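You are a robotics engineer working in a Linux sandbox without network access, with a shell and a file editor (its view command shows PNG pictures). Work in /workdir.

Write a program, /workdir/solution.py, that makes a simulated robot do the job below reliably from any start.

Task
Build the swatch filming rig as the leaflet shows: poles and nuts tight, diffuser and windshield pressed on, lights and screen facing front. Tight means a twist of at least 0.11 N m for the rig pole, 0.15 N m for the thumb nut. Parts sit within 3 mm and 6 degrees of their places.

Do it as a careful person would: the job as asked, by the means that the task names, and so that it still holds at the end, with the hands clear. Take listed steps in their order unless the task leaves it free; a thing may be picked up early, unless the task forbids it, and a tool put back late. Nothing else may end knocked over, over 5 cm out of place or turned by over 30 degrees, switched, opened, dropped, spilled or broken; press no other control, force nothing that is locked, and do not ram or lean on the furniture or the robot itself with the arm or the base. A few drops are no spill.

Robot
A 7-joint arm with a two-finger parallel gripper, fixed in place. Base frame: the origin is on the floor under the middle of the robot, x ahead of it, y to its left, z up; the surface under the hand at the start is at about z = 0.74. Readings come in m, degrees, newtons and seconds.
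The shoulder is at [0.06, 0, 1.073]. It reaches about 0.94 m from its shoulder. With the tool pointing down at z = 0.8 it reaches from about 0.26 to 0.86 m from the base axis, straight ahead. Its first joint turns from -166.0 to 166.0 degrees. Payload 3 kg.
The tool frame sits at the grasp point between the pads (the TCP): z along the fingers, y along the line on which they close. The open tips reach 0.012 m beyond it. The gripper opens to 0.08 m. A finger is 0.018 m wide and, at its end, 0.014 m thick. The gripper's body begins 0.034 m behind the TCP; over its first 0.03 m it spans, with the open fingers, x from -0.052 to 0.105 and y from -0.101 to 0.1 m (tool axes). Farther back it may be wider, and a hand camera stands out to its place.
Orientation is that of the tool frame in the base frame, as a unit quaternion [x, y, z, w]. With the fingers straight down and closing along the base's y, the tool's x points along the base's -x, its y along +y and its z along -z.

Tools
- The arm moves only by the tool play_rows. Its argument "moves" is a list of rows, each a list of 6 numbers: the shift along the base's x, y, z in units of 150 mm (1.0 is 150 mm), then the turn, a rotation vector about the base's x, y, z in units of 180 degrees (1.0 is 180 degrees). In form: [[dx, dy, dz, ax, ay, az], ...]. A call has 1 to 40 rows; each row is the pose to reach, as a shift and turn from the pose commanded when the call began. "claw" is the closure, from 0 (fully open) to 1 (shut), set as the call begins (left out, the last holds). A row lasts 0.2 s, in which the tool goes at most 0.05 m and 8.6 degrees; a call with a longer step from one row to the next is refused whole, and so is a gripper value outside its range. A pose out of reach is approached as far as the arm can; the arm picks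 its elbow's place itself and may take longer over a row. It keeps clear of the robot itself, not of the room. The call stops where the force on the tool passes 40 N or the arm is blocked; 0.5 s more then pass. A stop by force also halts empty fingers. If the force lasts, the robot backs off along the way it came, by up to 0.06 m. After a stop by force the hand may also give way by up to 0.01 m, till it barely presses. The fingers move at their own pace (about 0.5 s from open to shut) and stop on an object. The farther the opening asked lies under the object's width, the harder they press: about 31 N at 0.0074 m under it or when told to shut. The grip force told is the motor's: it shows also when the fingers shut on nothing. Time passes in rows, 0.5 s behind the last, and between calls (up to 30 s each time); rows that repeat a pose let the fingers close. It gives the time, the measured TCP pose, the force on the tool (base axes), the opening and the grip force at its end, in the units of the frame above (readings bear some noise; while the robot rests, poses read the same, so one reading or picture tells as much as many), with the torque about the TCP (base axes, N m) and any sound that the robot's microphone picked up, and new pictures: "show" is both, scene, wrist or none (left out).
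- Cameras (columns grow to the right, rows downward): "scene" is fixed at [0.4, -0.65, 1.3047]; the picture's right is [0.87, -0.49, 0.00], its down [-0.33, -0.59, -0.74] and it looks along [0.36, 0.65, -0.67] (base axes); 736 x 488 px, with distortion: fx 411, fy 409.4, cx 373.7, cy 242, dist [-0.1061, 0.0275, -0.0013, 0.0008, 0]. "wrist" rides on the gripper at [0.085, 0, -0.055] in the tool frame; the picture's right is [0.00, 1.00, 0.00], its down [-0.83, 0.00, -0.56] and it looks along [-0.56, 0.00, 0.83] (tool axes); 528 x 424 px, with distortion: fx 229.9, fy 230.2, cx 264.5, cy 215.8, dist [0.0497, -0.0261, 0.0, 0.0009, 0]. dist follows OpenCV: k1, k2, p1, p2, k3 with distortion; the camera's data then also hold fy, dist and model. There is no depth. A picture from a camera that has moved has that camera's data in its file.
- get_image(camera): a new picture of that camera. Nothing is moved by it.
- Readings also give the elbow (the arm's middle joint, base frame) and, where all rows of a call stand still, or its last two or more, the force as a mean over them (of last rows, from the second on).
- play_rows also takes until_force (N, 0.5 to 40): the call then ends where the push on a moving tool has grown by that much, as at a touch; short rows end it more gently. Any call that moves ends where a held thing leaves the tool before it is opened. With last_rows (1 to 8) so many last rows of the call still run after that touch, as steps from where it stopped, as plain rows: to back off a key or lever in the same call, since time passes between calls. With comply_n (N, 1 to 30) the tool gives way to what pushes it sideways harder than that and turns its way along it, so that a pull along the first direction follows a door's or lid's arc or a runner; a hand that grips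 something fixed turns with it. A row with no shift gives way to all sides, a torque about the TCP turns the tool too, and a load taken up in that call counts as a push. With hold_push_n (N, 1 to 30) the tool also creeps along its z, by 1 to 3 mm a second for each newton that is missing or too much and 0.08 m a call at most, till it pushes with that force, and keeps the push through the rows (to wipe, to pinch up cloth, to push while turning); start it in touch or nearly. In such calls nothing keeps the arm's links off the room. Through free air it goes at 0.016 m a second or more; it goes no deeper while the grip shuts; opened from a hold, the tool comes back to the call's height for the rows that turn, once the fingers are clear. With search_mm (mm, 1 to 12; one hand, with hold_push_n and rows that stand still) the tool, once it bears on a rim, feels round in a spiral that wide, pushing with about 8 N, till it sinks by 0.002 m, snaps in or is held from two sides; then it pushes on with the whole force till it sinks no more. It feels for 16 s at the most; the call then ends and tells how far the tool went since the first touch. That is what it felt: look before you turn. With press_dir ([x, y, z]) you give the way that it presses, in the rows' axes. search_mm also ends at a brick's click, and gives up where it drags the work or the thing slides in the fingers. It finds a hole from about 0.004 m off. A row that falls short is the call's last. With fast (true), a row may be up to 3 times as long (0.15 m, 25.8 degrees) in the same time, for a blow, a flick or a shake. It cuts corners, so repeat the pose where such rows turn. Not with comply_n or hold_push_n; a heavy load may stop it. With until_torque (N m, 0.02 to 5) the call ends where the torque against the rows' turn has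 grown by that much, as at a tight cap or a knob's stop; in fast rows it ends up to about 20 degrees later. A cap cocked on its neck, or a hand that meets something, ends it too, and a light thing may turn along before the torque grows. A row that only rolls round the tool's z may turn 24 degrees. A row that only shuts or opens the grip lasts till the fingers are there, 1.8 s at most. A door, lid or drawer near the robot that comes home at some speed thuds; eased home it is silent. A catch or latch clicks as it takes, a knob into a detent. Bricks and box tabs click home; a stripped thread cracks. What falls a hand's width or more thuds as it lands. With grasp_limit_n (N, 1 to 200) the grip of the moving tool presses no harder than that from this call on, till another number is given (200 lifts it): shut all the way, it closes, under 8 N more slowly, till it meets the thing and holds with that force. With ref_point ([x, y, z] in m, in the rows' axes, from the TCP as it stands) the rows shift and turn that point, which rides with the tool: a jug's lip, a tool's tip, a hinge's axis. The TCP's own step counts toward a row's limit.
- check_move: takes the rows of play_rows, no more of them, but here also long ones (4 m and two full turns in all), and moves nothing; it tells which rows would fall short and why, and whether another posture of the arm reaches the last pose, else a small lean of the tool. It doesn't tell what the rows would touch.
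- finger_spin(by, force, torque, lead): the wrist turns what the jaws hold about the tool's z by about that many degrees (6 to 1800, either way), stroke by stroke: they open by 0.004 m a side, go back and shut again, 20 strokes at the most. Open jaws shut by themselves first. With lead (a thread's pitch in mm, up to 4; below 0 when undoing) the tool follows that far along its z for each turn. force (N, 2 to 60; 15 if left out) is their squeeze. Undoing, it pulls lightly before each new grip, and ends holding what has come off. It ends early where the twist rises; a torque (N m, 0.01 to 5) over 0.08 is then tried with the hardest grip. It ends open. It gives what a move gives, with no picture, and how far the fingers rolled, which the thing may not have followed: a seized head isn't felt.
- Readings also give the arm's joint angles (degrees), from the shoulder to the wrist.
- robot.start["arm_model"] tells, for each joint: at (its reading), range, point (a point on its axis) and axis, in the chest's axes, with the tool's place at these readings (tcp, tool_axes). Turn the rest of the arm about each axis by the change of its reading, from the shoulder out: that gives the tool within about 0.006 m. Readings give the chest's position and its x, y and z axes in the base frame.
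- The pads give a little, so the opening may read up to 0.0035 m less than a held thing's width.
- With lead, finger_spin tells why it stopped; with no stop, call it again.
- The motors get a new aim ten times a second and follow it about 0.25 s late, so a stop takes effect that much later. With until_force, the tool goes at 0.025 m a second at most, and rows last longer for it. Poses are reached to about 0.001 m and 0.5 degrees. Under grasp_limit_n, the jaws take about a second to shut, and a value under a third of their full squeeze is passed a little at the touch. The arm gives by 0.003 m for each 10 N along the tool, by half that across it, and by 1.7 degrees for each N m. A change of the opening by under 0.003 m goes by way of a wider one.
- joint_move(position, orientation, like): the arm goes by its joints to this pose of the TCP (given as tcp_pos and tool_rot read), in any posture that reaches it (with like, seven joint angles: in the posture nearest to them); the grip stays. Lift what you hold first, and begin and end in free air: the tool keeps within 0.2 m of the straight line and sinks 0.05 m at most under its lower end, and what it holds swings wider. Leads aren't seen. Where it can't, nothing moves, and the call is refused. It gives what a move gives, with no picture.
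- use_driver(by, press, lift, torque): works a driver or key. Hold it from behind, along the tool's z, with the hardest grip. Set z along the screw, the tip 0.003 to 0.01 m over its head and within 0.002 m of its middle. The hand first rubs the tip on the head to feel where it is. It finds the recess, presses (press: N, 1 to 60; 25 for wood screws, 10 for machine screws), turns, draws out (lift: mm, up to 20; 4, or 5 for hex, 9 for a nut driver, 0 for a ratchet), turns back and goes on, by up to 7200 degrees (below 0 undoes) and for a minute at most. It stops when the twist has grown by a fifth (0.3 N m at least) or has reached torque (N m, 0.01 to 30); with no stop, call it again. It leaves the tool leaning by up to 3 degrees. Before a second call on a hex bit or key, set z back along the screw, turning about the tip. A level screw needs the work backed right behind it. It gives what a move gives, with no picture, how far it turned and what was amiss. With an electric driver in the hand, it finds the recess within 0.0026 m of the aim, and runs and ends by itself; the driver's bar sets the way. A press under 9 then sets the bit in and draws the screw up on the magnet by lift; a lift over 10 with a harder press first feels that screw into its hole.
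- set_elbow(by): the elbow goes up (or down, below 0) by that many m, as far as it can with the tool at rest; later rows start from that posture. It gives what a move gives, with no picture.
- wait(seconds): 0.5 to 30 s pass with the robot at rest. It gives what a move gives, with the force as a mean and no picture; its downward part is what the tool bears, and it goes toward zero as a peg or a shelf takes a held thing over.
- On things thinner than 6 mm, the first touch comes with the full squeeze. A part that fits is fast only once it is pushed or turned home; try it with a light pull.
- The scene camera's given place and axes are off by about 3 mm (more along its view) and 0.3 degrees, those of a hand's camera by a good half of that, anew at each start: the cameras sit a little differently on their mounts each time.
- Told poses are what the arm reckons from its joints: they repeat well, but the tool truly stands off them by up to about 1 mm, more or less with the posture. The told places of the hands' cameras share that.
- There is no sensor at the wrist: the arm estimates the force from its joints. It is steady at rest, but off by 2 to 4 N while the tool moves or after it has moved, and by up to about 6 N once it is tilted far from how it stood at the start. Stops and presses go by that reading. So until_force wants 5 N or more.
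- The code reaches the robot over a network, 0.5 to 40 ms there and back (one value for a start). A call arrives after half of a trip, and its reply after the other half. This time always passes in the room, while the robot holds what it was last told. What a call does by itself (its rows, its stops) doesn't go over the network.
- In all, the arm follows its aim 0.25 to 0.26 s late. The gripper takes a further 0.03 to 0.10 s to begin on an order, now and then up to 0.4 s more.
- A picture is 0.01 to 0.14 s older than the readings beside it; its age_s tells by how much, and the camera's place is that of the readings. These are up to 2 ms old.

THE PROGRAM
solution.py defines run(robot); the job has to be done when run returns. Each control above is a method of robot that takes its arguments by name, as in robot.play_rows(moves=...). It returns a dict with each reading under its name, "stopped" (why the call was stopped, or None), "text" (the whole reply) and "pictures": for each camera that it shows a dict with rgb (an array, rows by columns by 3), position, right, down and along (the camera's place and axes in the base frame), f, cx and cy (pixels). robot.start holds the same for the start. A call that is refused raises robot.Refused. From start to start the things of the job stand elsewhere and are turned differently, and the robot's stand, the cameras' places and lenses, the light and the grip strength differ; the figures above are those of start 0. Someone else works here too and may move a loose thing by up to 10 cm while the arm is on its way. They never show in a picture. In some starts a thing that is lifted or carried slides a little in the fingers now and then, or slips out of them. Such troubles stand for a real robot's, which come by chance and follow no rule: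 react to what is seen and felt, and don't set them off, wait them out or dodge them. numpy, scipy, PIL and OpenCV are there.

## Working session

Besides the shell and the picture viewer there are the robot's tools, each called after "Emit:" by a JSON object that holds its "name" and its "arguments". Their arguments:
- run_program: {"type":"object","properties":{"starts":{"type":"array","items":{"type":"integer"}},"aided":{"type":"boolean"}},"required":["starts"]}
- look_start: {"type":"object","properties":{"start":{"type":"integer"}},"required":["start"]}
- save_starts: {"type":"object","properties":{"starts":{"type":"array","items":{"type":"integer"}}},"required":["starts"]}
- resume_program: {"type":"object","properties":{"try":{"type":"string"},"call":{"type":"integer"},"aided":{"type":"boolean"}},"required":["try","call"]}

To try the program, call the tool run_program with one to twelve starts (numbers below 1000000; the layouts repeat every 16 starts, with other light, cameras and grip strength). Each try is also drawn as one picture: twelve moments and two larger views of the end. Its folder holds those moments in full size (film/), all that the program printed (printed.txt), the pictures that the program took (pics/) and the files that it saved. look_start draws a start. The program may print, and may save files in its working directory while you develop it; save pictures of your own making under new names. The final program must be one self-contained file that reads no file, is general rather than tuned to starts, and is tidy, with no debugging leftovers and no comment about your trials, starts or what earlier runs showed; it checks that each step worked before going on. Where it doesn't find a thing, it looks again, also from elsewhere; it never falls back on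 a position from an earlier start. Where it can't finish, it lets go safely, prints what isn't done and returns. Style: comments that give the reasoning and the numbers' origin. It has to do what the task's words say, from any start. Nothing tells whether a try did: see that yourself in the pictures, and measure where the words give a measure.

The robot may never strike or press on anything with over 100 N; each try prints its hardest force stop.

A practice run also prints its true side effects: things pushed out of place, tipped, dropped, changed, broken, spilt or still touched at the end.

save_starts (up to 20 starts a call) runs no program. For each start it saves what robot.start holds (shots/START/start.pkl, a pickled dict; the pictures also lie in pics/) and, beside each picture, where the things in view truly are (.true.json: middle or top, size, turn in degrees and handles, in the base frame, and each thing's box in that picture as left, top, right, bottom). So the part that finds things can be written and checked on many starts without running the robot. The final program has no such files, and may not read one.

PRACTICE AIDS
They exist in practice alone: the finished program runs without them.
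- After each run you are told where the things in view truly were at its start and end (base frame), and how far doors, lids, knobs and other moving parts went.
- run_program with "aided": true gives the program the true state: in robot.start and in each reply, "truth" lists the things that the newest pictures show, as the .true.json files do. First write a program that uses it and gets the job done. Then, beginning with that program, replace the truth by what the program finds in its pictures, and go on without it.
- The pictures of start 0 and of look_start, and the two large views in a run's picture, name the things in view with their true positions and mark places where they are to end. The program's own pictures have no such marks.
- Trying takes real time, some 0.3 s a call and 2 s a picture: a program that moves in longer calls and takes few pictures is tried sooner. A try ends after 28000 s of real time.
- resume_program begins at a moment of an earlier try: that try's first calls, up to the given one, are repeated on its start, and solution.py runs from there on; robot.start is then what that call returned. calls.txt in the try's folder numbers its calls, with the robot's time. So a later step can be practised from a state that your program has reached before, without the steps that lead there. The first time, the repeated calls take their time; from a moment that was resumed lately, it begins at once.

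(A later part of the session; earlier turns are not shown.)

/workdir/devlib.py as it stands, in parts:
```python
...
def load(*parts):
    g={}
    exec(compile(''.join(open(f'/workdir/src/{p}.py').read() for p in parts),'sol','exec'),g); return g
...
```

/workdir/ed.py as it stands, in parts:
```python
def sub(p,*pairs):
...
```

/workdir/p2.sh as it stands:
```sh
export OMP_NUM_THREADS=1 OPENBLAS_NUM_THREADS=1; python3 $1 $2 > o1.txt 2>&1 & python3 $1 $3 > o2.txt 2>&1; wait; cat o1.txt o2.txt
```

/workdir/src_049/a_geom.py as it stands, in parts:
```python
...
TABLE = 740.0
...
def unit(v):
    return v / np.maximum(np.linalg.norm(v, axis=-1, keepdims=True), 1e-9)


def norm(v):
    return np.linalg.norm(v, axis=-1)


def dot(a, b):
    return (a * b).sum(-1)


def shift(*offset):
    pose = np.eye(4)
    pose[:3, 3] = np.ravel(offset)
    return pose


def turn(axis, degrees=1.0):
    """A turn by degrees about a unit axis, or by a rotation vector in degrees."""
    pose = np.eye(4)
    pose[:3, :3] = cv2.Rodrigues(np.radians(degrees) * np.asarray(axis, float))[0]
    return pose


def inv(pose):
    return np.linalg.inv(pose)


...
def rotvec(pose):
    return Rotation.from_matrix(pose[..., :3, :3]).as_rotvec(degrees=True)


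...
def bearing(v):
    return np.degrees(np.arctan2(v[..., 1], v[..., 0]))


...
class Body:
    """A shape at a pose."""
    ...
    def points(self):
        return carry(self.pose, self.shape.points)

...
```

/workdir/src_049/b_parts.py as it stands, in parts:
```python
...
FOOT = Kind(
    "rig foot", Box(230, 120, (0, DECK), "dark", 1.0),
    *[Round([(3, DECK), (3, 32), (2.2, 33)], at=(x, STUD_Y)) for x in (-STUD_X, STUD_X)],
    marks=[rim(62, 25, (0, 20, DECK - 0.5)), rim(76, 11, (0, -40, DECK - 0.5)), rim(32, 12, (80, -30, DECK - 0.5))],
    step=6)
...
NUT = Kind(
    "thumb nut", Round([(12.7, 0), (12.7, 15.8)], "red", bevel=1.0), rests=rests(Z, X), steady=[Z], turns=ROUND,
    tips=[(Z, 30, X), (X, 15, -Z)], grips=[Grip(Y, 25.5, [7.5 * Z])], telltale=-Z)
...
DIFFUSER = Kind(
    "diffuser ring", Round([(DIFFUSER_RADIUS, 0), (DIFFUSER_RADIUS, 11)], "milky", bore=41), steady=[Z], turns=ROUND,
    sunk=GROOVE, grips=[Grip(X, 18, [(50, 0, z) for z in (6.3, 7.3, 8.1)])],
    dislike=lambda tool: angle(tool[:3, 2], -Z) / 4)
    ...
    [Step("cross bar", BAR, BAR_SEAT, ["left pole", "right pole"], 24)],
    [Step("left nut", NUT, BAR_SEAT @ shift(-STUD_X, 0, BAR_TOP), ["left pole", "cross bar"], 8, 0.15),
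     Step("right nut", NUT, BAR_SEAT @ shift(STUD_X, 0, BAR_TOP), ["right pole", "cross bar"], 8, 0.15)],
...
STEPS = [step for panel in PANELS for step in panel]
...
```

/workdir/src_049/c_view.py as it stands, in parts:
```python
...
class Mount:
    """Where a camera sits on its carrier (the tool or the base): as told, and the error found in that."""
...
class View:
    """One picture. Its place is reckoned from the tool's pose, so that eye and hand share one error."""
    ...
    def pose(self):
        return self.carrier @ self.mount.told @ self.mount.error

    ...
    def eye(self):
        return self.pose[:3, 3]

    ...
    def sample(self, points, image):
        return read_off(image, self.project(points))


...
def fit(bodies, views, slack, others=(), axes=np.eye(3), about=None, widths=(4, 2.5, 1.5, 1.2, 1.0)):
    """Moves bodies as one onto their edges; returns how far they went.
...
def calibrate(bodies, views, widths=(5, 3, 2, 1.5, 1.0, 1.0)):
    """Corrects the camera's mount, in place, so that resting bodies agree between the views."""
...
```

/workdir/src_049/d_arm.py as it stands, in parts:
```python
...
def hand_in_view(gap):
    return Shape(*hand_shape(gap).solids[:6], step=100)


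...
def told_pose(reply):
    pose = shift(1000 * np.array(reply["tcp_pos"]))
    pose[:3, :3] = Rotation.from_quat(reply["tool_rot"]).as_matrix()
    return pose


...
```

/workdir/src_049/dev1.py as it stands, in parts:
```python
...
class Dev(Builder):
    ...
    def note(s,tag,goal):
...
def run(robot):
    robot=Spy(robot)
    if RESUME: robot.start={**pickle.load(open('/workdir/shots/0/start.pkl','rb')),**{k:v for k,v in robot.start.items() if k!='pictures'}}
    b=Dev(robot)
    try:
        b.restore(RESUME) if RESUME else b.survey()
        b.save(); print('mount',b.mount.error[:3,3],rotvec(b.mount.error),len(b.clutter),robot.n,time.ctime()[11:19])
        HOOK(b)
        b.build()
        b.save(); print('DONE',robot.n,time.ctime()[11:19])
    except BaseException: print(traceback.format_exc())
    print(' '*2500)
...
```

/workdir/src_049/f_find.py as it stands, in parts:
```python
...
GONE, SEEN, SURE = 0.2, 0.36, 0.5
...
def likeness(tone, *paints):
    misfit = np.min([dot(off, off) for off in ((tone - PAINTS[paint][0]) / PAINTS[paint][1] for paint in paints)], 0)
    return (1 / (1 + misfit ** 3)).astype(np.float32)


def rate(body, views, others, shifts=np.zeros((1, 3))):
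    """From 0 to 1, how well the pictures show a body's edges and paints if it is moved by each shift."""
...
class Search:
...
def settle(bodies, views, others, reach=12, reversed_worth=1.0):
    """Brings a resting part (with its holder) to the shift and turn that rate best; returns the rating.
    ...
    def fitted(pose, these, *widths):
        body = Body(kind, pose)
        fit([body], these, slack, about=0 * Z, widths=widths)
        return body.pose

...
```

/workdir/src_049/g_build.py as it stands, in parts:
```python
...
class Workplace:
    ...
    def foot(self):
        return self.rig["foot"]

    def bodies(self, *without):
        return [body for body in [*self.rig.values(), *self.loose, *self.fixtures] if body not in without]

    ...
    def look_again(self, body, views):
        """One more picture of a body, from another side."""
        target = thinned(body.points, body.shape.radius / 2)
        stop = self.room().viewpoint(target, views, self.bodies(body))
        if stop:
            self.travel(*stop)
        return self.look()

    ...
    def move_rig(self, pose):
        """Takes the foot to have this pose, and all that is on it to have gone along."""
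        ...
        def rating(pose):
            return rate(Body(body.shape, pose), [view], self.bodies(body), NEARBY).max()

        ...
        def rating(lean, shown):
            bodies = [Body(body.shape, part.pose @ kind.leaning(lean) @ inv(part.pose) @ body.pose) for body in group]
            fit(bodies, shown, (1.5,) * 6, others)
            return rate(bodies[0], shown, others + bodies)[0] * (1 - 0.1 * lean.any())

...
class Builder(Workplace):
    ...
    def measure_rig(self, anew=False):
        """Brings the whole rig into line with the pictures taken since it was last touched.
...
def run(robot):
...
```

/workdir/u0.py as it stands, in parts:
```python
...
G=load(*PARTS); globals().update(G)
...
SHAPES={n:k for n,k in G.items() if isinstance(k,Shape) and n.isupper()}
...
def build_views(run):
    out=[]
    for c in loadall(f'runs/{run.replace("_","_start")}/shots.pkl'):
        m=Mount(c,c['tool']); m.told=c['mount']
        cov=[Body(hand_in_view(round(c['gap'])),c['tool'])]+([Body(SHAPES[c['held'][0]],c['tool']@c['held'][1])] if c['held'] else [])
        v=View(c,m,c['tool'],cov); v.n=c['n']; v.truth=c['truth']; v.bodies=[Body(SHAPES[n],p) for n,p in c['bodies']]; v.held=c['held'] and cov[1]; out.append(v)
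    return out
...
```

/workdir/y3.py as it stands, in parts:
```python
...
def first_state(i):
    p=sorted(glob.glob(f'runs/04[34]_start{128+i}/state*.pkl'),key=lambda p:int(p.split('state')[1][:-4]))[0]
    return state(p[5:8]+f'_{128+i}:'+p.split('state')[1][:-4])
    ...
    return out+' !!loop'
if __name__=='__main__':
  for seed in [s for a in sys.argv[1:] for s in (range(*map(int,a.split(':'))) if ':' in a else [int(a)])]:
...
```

View /workdir/pics/a.png

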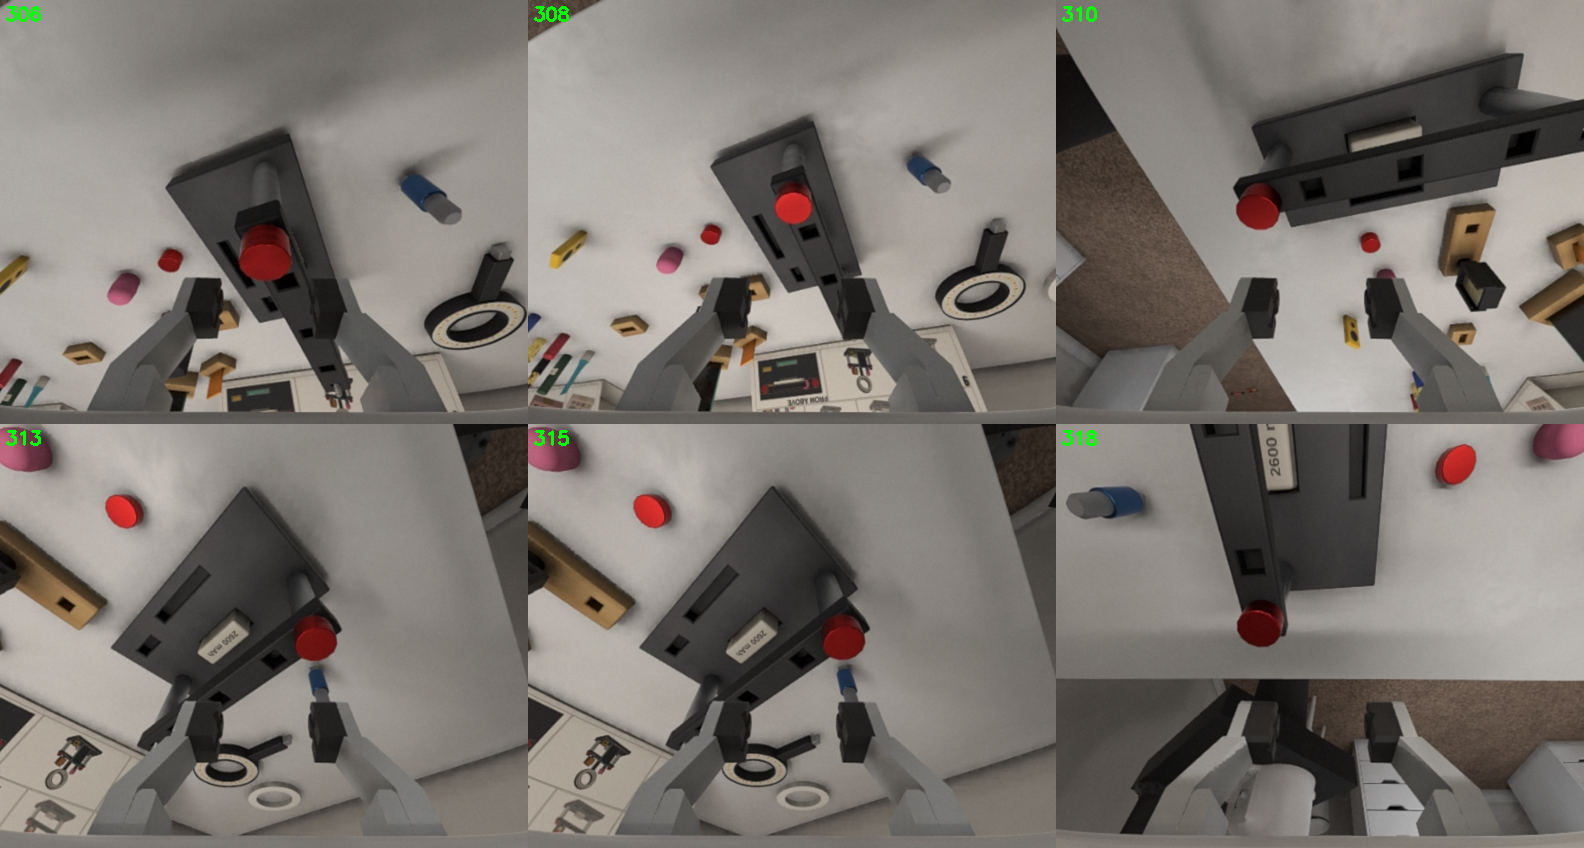

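```bash
cd /workdir; cat > z3.py <<'E'
from y3 import *
import json
def view(run,n):
    p='runs/'+run.replace('_','_start')+f'/pics/{n:03d}_wrist'; d=json.load(open(p+'.json')); d['rgb']=cv2.imread(p+'.png')[...,::-1]
    return View(d,Mount(d,np.eye(4)),np.eye(4))
if __name__=='__main__':
  for n in (306,308,310,313,315,318):
    v=view('049_162',n); b=Body(NUT,shift(416,295,856)); m=fit([b],[v],(1.5,)*6)
    pts=b.points[dot(b.shape.normals,unit(v.eye-b.points))>.35]; t=v.sample(pts,v.tone)
    print(n,m[:3].round(1),rate(b,[v],[]).round(2),np.percentile(t,[20,50,80],0).T.round(2).tolist(),likeness(t,'red').mean().round(2))
E
python3 z3.py | sed 's/\(\.[0-9][0-9]\)[0-9]*/\1/g'; sed -n 190,318p src/f_find.py
```

```text
306 [-1.8 -0.9 -1.3] [0.64] [[-1.47, -1.02, -0.97], [1.32, 1.45, 1.49], [0.02, 0.03, 0.05]] 0.84
308 [-0.3 -0.1 -0.9] [0.33] [[-1.24, -0.63, -0.62], [1.13, 1.41, 1.44], [0.0, 0.02, 0.02]] 0.83
310 [-1.5  1.9 -1. ] [0.75] [[-1.49, -1.13, -0.99], [1.26, 1.44, 1.49], [-0.01, 0.0, 0.02]] 0.8
313 [-0.4 -2.9 -1. ] [0.65] [[-1.46, -1.23, -1.18], [1.19, 1.48, 1.52], [0.01, 0.03, 0.05]] 0.83
315 [-0.5 -3.1 -1.3] [0.64] [[-1.5, -1.23, -1.19], [1.23, 1.48, 1.53], [0.01, 0.03, 0.05]] 0.82
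318 [ 2.   1.  -1.4] [0.43] [[-1.88, -1.68, -1.62], [1.14, 1.59, 1.64], [-0.0, 0.04, 0.05]] 0.31
    """Brings a resting part (with its holder) to the shift and turn that rate best; returns the rating.

    One whose two ends differ is also tried end for end, where its rating counts by reversed_worth.
    """
    part, kind = bodies[0], bodies[0].shape
    sector, step = yaw_sector(kind, part.pose[2, :3]), min(350 / kind.radius, 12)
    shifts = np.mgrid[-reach:reach + 1:2, -reach:reach + 1:2, :1].reshape(3, -1).T
    painted = kind.points[np.isin(kind.paints, kind.sought)]

    def best_near(pose, *ends):
        yaws = np.array([end + by * step for end in ends for by in range(-2, 3)] if sector else [0])
        turned = [nudged(pose, 0, yaw * Z, carry(pose, (painted.min(0) + painted.max(0)) / 2)) for yaw in yaws]
        ratings = np.array([sum(rate(Body(body.shape, at), views, others, shifts) for body in bodies) for at in turned])
        ratings[yaws > 90] *= reversed_worth
        which, by = np.unravel_index(ratings.argmax(), ratings.shape)
        return shift(shifts[by]) @ turned[which]

    pose = best_near(part.pose, 0, *[180] * bool(sector == 360 and kind.telltale is None))
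    if kind is RING_LIGHT:
        # The ring outweighs its stem in the rating, so the stem is sought by itself, all round.
        pose = best_near(max((pose @ turn(Z, by) for by in range(0, 360, 6)),
                             key=lambda at: rate(Body(RING_STEM, at), views[:3], others, NEARBY).max()), 0)
    for body in bodies:
        body.pose = pose
    fit(bodies, views, (3, 3, 0.3, 0, 0, 8 * bool(sector)), others, widths=(2, 1.5, 1.2))
    return np.mean([rate(body, views, [*others, *bodies]) for body in bodies])


def settle_on(part, views, props):
    """As settle, for a part that is raised and tilted by the low things under it; 0 if there are none."""
    under = np.concatenate([prop.points for prop in props])
    under = under[under[:, 2] < TABLE + LOW]
    for reach in (12, 6, 0):
        points = part.points
        beneath = KDTree(under[:, :2]).query_ball_point(points[:, :2], 3)
        floor = np.array([under[near, 2].max(initial=TABLE) for near in beneath])
        if floor.max() == TABLE:
            return 0
        # It rests where its middle is lowest with none of its points under the floor.
        levers = np.c_[np.ones(len(points)), np.cross(points - part.middle, Z)[:, :2]]
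        rise, *tilt = linprog(X, -levers, points[:, 2] - floor, bounds=[(None, None)] + [(-0.4, 0.4)] * 2).x
        part.pose = nudged(part.pose, rise * Z, np.degrees([*tilt, 0]), part.middle)
        if reach:
            settle([part], views, props, reach)
    fit([part], views, (2, 2, 2, 4, 4, 3), props)
    return rate(part, views, props)[0]


def slide_in_hand(held, first, views, downs):
    """How a held part has moved since the first picture, or None. All is in the tool's frame.

    It may have slid in one of the given directions and swivelled between the pads; a ring that is
    held by its wall can also droop.
    """
    kind = held.shape
    by_wall = kind in (RING_LIGHT, DIFFUSER) and abs(held.middle[1]) > 20
    slack = (2, 1, 2, 3, 3, 3) if by_wall else (2, 0.1, 2, 0.1, 3, 0.1)

    def fitted(pose, these, *widths):
        body = Body(kind, pose)
        fit([body], these, slack, about=0 * Z, widths=widths)
        return body.pose

    def way(pose):
        return norm(carry(pose, kind.points[:60]) - carry(before, kind.points[:60])).max()

    def worth(pose, these=views):
        return rate(Body(kind, pose), these, [])[0] / (1 + way(pose) / 150)

    # Comparing fit with fit cancels the errors of the model and the camera.
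    before = fitted(held.pose, [first], 2, 1.5)
    as_planned = worth(before, [first]) > SEEN
    # The shutting fingers may have pushed it aside.
    downs = downs if as_planned else [*downs, *np.cross(downs[0], [Y, -Y])]
    starts = [shift(by * down) @ turn(Y, swivel) @ before
              for by, down in [(0, Z), *itertools.product((3, 6, 9, 12, 16, 20, 25, 30), downs)]
              for swivel in (range(-20, 21, 5) if by < 15 else (-8, 0, 8))]
    starts += [turn(axis, by) @ before for axis in (X, Z) for by in (-8, -4, 4, 8) if by_wall]
    likely = sorted((fitted(start, views[:1], 8, 4) for start in starts), key=worth)[-3:]
    now = max((fitted(pose, views, 2.5, 2, 1.5) for pose in [before, *likely]), key=worth)
    print("   slide", kind.name, "%.2f %.2f / %.2f %.2f way %.1f" % (worth(before, [first]), worth(now, [first]), worth(before), worth(now), way(now)), (now @ inv(before))[:3, 3].round(1), rotvec(now @ inv(before)).round(1))
    # The ring light fills the picture; a smaller part has to fit clearly better before a move is believed.
    margin = 0 if kind is RING_LIGHT else 0.15 * worth(before) + 0.03
    # What would fit the first picture better as well is a fault of the model.
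    margin += as_planned * max(worth(now, [first]) - worth(before, [first]), 0)
    return now @ inv(before) if way(now) > 0.7 and worth(now) > max(worth(before) + margin, SEEN) else None


def table_borders(views, leaflet, foot):
    """The table's edges as (outward normal, offset): the straight lines beyond which it is darker."""
    levels = [np.where(view.unhidden > view.silhouette([leaflet]) + 0.5, view.tone[..., 0], np.nan) for view in views]
    standing = np.r_[foot.points, leaflet.points]

    def border(yaw):
        out, along = turn(Z, bearing(leaflet.pose[:3, 0]) + yaw)[:3, :2].T
        offsets = (standing @ out).max() + np.arange(0, 500, CELL)
        sideways = foot.middle @ along + spread(-500, 500, 20)
        lines = TABLE * Z + offsets[:, None, None] * out + sideways[:, None] * along
        level = np.array([view.sample(lines, image) for view, image in zip(views, levels)])
        drop = level[:, :-4] - level[:, 4:]
        share = (drop > 0.12).sum((0, 2)) / (np.isfinite(drop).sum((0, 2)) + 10)
        return share.max(), out, offsets[share.argmax() + 2]

    frames = [[border(askew + side) for side in range(0, 360, 90)] for askew in range(-20, 21)]
    best = max(frames, key=lambda frame: sum(share for share, *_ in frame))
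    return [(out, offset) for share, out, offset in best if share > 0.45]


def other_things(views, bodies, borders):
    """Points in whatever else stands on the table: where no picture sees through to a plain surface."""
    def busy(view):
        steps = cv2.morphologyEx(view.tone, cv2.MORPH_GRADIENT, np.ones((3, 3)))
        marked = (steps[..., 0] > 0.2) | (norm(view.tone[..., 1:]) > 0.14)
        known = view.silhouette(bodies)
        return np.dstack([cv2.morphologyEx(marked * (1 - known), cv2.MORPH_CLOSE, np.ones((13, 13))), 1 - known])

    grid = table_grid((400, 0), 1000)[::2, ::2]
    on_table = within(borders, grid, 30)
    images = [busy(view) * view.unhidden[..., None] for view in views]
    known = KDTree(np.concatenate([body.points for body in bodies]))
    # What stands on the table is unbroken from there up, so each level is sought over the last.
    filled, found = on_table, []
    for height in range(12, 320, 14):
        points = grid + height * Z
        taken, shown = np.moveaxis(sum(view.sample(points, image) for view, image in zip(views, images)), 2, 0)
        filled = on_table & ndimage.binary_dilation(filled) & (taken > 0.7 * shown + 0.6)
        filled[filled] = known.query(points[filled], distance_upper_bound=20)[0] > 15
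        found.append(grid[filled] + (height + 7) * Z)
    return np.concatenate(found)
```

```bash
cd /workdir; cat > z4.py <<'E'
from y3 import *
import json
def pic(run,n):
    p='runs/'+run.replace('_','_start')+f'/pics/{n:03d}_wrist'; d=json.load(open(p+'.json')); d['rgb']=cv2.imread(p+'.png')[...,::-1]; return d
def views(run,ns,gap,mount):
    out=[]
    for n in ns:
        d=pic(run,n); T=Mount(d,np.eye(4)).told@inv(mount.told); out.append(View(d,mount,T,[Body(hand_in_view(gap),T)]))
    return out
def mount0():
    st=pickle.load(open('shots/0/start.pkl','rb')); return Mount(st['pictures']['wrist'],told_pose(st))
if __name__=='__main__':
    R='049_162'; m=mount0(); foot=Body(FOOT,shift(503,347,TABLE)@turn(Z,49))
    calibrate([foot],views(R,[14,16,19,21],80,m)); calibrate([foot],views(R,[14,16,19,21,54,56,59,61],80,m)); print(m.error[:3,3],rotvec(m.error),foot.pose[:3,3],bearing(foot.pose[:3,0]))
    for dx in (0,-1,-2):
      for dy in (0,-1):
        b=G['Builder'].__new__(G['Builder']); f=Body(FOOT,shift(dx,dy,0)@foot.pose); b.rig={'foot':f}; b.loose=[]; b.fixtures=[]; b.surveyed=True
        for s in STEPS[:5]: b.rig[s.name]=Body(s.kind,f.pose@s.seat)
        b.rig_views=views(R,[306,308,310],38,m)
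        ff=Body(FOOT,f.pose); r=settle([ff],b.rig_views,b.bodies(f)); print('settle',r.round(2),ff.pose[:3,3],round(bearing(ff.pose[:3,0]),1))
        b.measure_rig(anew=True); n=b.rig['left nut']; print(b.foot.pose[:3,3],round(bearing(b.foot.pose[:3,0]),1),n.middle,rate(n,b.rig_views,b.bodies()))
E
python3 z4.py
```

```text
[-0.41  1.81  1.16] [-0.09  0.01  0.02] [502.5  346.97 739.97] 48.60869862689801
settle 0.61 [501.44 345.87 739.89] 48.7
[501.09 345.89 739.95] 48.6 [415.72 294.53 862.85] [0.7]
settle 0.58 [496.75 340.58 739.9 ] 48.7
[496.9  340.67 739.81] 48.6 [411.61 289.2  862.71] [0.13]
settle 0.58 [496.76 340.59 739.9 ] 48.7
[496.9  340.68 739.81] 48.6 [411.61 289.2  862.71] [0.13]
settle 0.6 [501.47 345.91 739.92] 48.6
[501.09 345.89 739.96] 48.6 [415.73 294.53 862.86] [0.7]
settle 0.6 [501.44 345.87 739.9 ] 48.7
[501.09 345.89 739.95] 48.6 [415.72 294.53 862.85] [0.7]
settle 0.57 [496.72 340.56 739.91] 48.7
[496.92 340.67 739.81] 48.6 [411.62 289.2  862.71] [0.13]
```

```bash
cd /workdir; cat > e1.py <<'E'
from ed import sub
sub('g_build',('''        foot = Body(FOOT, shift(*self.foot.pose[:2, 3], TABLE) @''','''    def look_at_rig(self):'''),
'''        def fitted(start):
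            self.move_rig(start)
            fit(parts, self.rig_views, (3, 3, 0.4, 0, 0, 2), self.bodies())
            return sum(rate(part, self.rig_views, self.bodies())[0] for part in parts), self.foot.pose

        foot = Body(FOOT, shift(*self.foot.pose[:2, 3], TABLE) @ turn(Z, bearing(self.foot.pose[:3, 0])))
        parts, starts = list(self.rig.values()), [foot.pose]
        if anew:
            settle([foot], self.rig_views, self.bodies(self.foot))
            # Its long sides fit just as well if the foot is slid along them; the parts on it decide.
            starts += [foot.pose @ shift(by * X) for by in (0, -6, 6)]
        self.move_rig(max(map(fitted, starts), key=lambda option: option[0])[1])

    def look_at_rig(self):''',
('''        for looks in range(3):
            ratings''','''        self.rig = {name: body for'''),
'''        for looks in range(4):
            if looks:
                self.rig_views.append(self.look_again(part, self.rig_views or views))
                self.measure_rig(anew=True)
                shown = self.rig_views[-looks:]
            ratings = [rating(lean, shown) for lean in kind.leans]
            self.note("on", (name, ratings, len(shown)))
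            if max(ratings) > GONE:
                return kind.leans[np.argmax(ratings)]
        self.rig = {name: body for''')
E
cat ed.py; grep -h "on rig" runs/04[347]*/printed.txt | python3 -c "
import sys,re,collections,numpy as np
d=collections.defaultdict(list)
for l in sys.stdin:
    m=re.match(r' *on rig \d+ (.*?) \[(.*)\] (\d)',l); d[m[1]].append(max(map(float,m[2].split())))
for k,v in d.items(): print(k,len(v),np.sort(v)[:8])
"
```

```text
def sub(p,*pairs):
    p='/workdir/src/'+p+'.py'; s=open(p).read()
    for a,b in zip(pairs[::2],pairs[1::2]):
        if isinstance(a,tuple):
            i=s.index(a[0]); j=s.index(a[1],i) if a[1] else len(s); s=s[:i]+b+s[j:]
        else:
            assert s.count(a)==1,(p,a,s.count(a)); s=s.replace(a,b)
    open(p,'w').write(s)
left pole 96 [0. 0. 0. 0. 0. 0. 0. 0.]
right pole 85 [0.   0.11 0.22 0.25 0.31 0.33 0.33 0.33]
battery pack 82 [0.   0.   0.   0.29 0.31 0.34 0.35 0.36]
cross bar 76 [0.4  0.42 0.42 0.45 0.5  0.51 0.52 0.54]
left nut 73 [0.41 0.47 0.49 0.49 0.51 0.52 0.53 0.55]
right nut 66 [0.44 0.47 0.48 0.49 0.5  0.51 0.51 0.54]
fill light 65 [0.24 0.31 0.33 0.33 0.35 0.36 0.36 0.38]
microphone 65 [0.   0.24 0.27 0.28 0.3  0.32 0.32 0.34]
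colour filter 63 [0.3  0.31 0.41 0.43 0.44 0.46 0.46 0.48]
windshield 62 [0.4  0.42 0.58 0.6  0.62 0.63 0.65 0.65]
ring light 79 [0.06 0.06 0.06 0.09 0.26 0.44 0.51 0.52]
shutter remote 46 [0.47 0.53 0.54 0.55 0.58 0.58 0.59 0.59]
phone 47 [0.43 0.45 0.48 0.5  0.51 0.51 0.52 0.55]
```

```bash
cd /workdir; python3 - <<'E'
s=open('e1.py').read()
s=s.replace("""option[0])[1])

    def look_at_rig(self):''',""","""option[0])[1])

''',""").replace("""argmax(ratings)]
        self.rig = {name: body for''')""","""argmax(ratings)]
''')""")
open('e1.py','w').write(s)
E
PYTHONPATH=. python3 e1.py; diff src_049/g_build.py src/g_build.py; grep "on rig .* \[0\.\(0\|1\)[0-9]*[] ]\|on rig .* \[0\.\] [1-9]" runs/04[347]*/printed.txt | cut -c1-120; cat u0.py | head -40
```

```text
255c255,259
<         for looks in range(3):
---
>         for looks in range(4):
>             if looks:
>                 self.rig_views.append(self.look_again(part, self.rig_views or views))
>                 self.measure_rig(anew=True)
>                 shown = self.rig_views[-looks:]
260,261d263
<             views.append(self.look_again(part, views))
<             shown = views[-looks - 1:]
427a430,434
>         def fitted(start):
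>             self.move_rig(start)
>             fit(parts, self.rig_views, (3, 3, 0.4, 0, 0, 2), self.bodies())
>             return sum(rate(part, self.rig_views, self.bodies())[0] for part in parts), self.foot.pose
> 
428a436
>         parts, starts = list(self.rig.values()), [foot.pose]
431,432c439,441
<         self.move_rig(foot.pose)
<         fit(list(self.rig.values()), self.rig_views, (3, 3, 0.4, 0, 0, 2), self.bodies())
---
>             # Its long sides fit just as well if the foot is slid along them; the parts on it decide.
>             starts += [foot.pose @ shift(by * X) for by in (0, -6, 6)]
>         self.move_rig(max(map(fitted, starts), key=lambda option: option[0])[1])
runs/043_start131/printed.txt:   on rig 503 ring light [0.19 0.04 0.68 0.14 0.04] 2
runs/043_start134/printed.txt:   on rig 550 ring light [0.19 0.1  0.73 0.06 0.18] 2
runs/043_start135/printed.txt:   on rig 643 left pole [0.] 3
runs/043_start135/printed.txt:   on rig 646 right pole [0.11] 3
runs/043_start139/printed.txt:   on rig 533 left pole [0.12] 3
runs/044_start130/printed.txt:   on rig 481 ring light [0.12 0.09 0.71 0.05 0.05] 2
runs/044_start132/printed.txt:   on rig 523 left pole [0.] 3
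runs/044_start132/printed.txt:   on rig 638 left pole [0.02] 3
runs/044_start132/printed.txt:   on rig 747 left pole [0.] 3
runs/044_start132/printed.txt:   on rig 835 ring light [0.06 0.09 0.05 0.07 0.06] 3
runs/044_start132/printed.txt:   on rig 837 ring light [0.11 0.26 0.04 0.05 0.09] 1
runs/044_start132/printed.txt:   on rig 927 ring light [0.05 0.05 0.06 0.05 0.05] 3
runs/044_start132/printed.txt:   on rig 930 ring light [0.04 0.06 0.04 0.04 0.05] 1
runs/044_start132/printed.txt:   on rig 932 ring light [0.04 0.06 0.04 0.04 0.05] 2
runs/044_start132/printed.txt:   on rig 1105 left pole [0.02] 3
runs/044_start142/printed.txt:   on rig 462 left pole [0.] 3
runs/044_start142/printed.txt:   on rig 467 microphone [0.] 3
runs/044_start142/printed.txt:   on rig 579 left pole [0.] 2
runs/047_start149/printed.txt:   on rig 450 ring light [0.18 0.04 0.67 0.13 0.03] 2
runs/047_start153/printed.txt:   on rig 700 ring light [0.17 0.09 0.67 0.04 0.17] 2
runs/047_start156/printed.txt:   on rig 502 ring light [0.16 0.09 0.51 0.08 0.16] 2
from devlib import *; import time,os
from mont import mont,up
PARTS=['a_geom','b_parts','c_view','d_arm','e_plan']+(['f_find'] if os.path.exists('src/f_find.py') else [])
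G=load(*PARTS); globals().update(G)
np.set_printoptions(precision=2,suppress=True,linewidth=200)
KINDS={k.name:k for k in G.values() if isinstance(k,Kind)}
SHAPES={n:k for n,k in G.items() if isinstance(k,Shape) and n.isupper()}
NAME={id(k):n for n,k in SHAPES.items()}
W2=pickle.load(open('worlds2.pkl','rb'))
def world(i): return [Body(SHAPES[n],p) for n,p in W2[i%16][0]]
def survey(st,cal=True):
    S=loadall(SURV[st]); V=[]; m=None
    for c in S:
        if c['tag']=='scene': v=View(c,Mount(c,np.eye(4)),np.eye(4))
        else:
            T=told_pose(dict(tcp_pos=c['tcp'],tool_rot=c['rot'])); m=m or Mount(c,T); v=View(c,m,T,[Body(hand_in_view(80),T)])
        v.tag=c['tag']; v.truth=c['truth']; V.append(v)
    if cal:
        p=f'/tmp/mount{st}.npy'
        if os.path.exists(p): m.error[:]=np.load(p)
        else: calibrate([b for b in world(st) if b.shape is FOOT],[v for v in V if v.tag in('high','low')]); np.save(p,m.error)
    return V
def build_views(run):
    out=[]
    for c in loadall(f'runs/{run.replace("_","_start")}/shots.pkl'):
        m=Mount(c,c['tool']); m.told=c['mount']
        cov=[Body(hand_in_view(round(c['gap'])),c['tool'])]+([Body(SHAPES[c['held'][0]],c['tool']@c['held'][1])] if c['held'] else [])
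        v=View(c,m,c['tool'],cov); v.n=c['n']; v.truth=c['truth']; v.bodies=[Body(SHAPES[n],p) for n,p in c['bodies']]; v.held=c['held'] and cov[1]; out.append(v)
    return out
def face(v,pose,o,ex,ey,xr,yr,s=6,grid=10,gamma=.6):
    A,B=np.meshgrid(np.arange(xr[0],xr[1],1/s),np.arange(yr[1],yr[0],-1/s))
    P=carry(pose,np.array(o)+A[...,None]*ex+B[...,None]*ey)
    im=(np.clip(cv2.remap(v.rgb,v.project(P),None,cv2.INTER_CUBIC)*.85,0,1)**gamma*255).astype(np.uint8)
    for x in range(int(np.ceil(xr[0]/grid))*grid,xr[1],grid):
        for y in range(int(np.ceil(yr[0]/grid))*grid,yr[1],grid): cv2.drawMarker(im,(int((x-xr[0])*s),int((yr[1]-y)*s)),(0,255,0),0,4)
        cv2.putText(im,str(x),(int((x-xr[0])*s)-8,12),0,0.35,(0,255,255))
    for y in range(int(np.ceil(yr[0]/grid))*grid,yr[1],grid): cv2.putText(im,str(y),(0,int((yr[1]-y)*s)+4),0,0.35,(0,255,255))
    return im
def plan_view(B,bo=(),cl=np.zeros((0,3)),c=None,half=560,s=0.6,label=''):
    c=[b for b in B if b.shape is FOOT][0].middle if c is None else c; n=int(2*half*s); im=np.full((n,n,3),255,np.uint8)
```

```bash
cd /workdir; cat > e1.py <<'E'
from ed import sub
sub('g_build','''        for name, part in [item for item in self.rig.items() if item[0] not in ("foot", "diffuser")]:
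''','''        # A part vouches for those that bear it, and which it hides or shades; the diffuser goes with its ring light.
        vouched = [name for step in STEPS if step.name in self.rig and step.kind is not DIFFUSER for name in step.guides]
        for name, part in [item for item in self.rig.items() if item[0] not in ("foot", "diffuser", *vouched)]:
''')
E
PYTHONPATH=. python3 e1.py; python3 z4.py | grep -v settle; cat > z5.py <<'E'
from y3 import *
rng=np.random.default_rng(0)
for run in sys.argv[1:]:
    d='runs/'+run.replace('_','_start'); V=build_views(run)
    S=sorted(int(p.split('state')[1][:-4]) for p in glob.glob(d+'/state*.pkl')); prev=set(); out=''
    for n in S:
        s=pickle.load(open(f'{d}/state{n}.pkl','rb')); new=set(s['rig'])-prev; prev=set(s['rig'])
        if not any('pole' in k or 'nut' in k for k in new): continue
        vs=[v for v in V if v.n<=n][-3:]; e=lambda x:Body(SHAPES[x[0]],x[1]); res=[]; t=time.time()
        for k in range(5):
            b=G['Builder'].__new__(G['Builder']); b.rig={k:e(x) for k,x in s['rig'].items()}; b.loose=list(map(e,s['loose'])); b.fixtures=list(map(e,s['fix'])); b.surveyed=True; b.rig_views=vs
            P=b.foot.pose; a=2 if k<3 else 7; b.move_rig(P@shift(*rng.uniform(-a,a,2),0)@turn(Z,rng.uniform(-a,a)/2))
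            f=Body(FOOT,b.foot.pose); settle([f],vs,b.bodies(b.foot)); b.measure_rig(anew=True)
            res.append((norm((f.pose-P)[:2,3]),norm((b.foot.pose-P)[:2,3])))
        out+=' %s %.1f/%.1f'%(list(new)[0][:7],*np.max(res,0))
    print(run,out,'%.0fs'%(time.time()-t),flush=True)
E
sh p2.sh z5.py "047_149 047_150 047_152 047_153 043_131 043_134" "047_156 047_157 047_177 044_130 044_132 044_142"
```

```text
[-0.41  1.81  1.16] [-0.09  0.01  0.02] [502.5  346.97 739.97] 48.60869862689801
[501.09 345.89 739.95] 48.6 [415.72 294.53 862.85] [0.7]
[501.06 345.84 739.95] 48.6 [415.71 294.46 862.85] [0.71]
[501.09 345.95 740.01] 48.5 [415.7  294.63 862.91] [0.7]
[501.09 345.89 739.96] 48.6 [415.73 294.53 862.86] [0.7]
[501.06 345.95 740.01] 48.5 [415.66 294.65 862.91] [0.7]
[501.06 345.92 740.  ] 48.5 [415.66 294.61 862.9 ] [0.71]
047_149  left po 1.7/0.4 right p 0.5/0.1 left nu 0.2/0.1 right n 0.3/0.0 13s
047_150  left po 0.3/0.1 right p 0.1/0.4 left nu 2.2/0.1 right n 0.1/0.0 18s
047_152  left po 0.9/0.1 right p 0.5/0.2 left nu 0.4/0.1 right n 0.2/0.2 19s
047_153  left po 0.2/0.1 right p 0.3/0.3 left nu 0.6/0.1 right n 1.3/0.1 19s
043_131  left po 1.2/0.0 right p 0.2/0.0 left nu 0.5/0.1 right n 0.6/0.2 19s
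043_134  left po 0.5/0.1 right p 0.2/0.3 left nu 0.3/0.1 right n 0.9/0.1 15s
047_156  left po 0.3/0.0 right p 0.7/0.5 left nu 3.3/3.0 right n 0.1/0.1 19s
047_157  left po 0.4/0.1 right p 1.5/0.6 left nu 0.1/1.0 right n 0.2/0.0 19s
047_177  left po 0.1/0.0 right p 0.2/0.2 left nu 0.5/0.0 right n 0.2/0.0 21s
044_130  left po 0.5/0.4 right p 0.5/0.1 left nu 7.2/0.0 right n 0.3/0.1 15s
044_132  left po 0.2/0.0 right p 0.4/0.1 left nu 0.4/0.1 right n 0.2/0.2 17s
044_142  left po 0.1/0.1 right p 0.3/0.0 left nu 0.8/0.1 right n 0.2/0.0 16s
```

```bash
cd /workdir; sh mkf.sh; cp solution.py final_050.py; rm -rf src_050; cp -r src src_050
```

```text
2435 lines; long: [(2357, 121)]
once: []
unused flanks {'eye'}
['print(f"Trying again: {trouble}.")', 'print("All parts are on the rig.")', 'print(f"Stopping, as {trouble}. Not done: {left}.")', 'print(f"Not done: the {name} wasn\'t felt to come tight.")']
```

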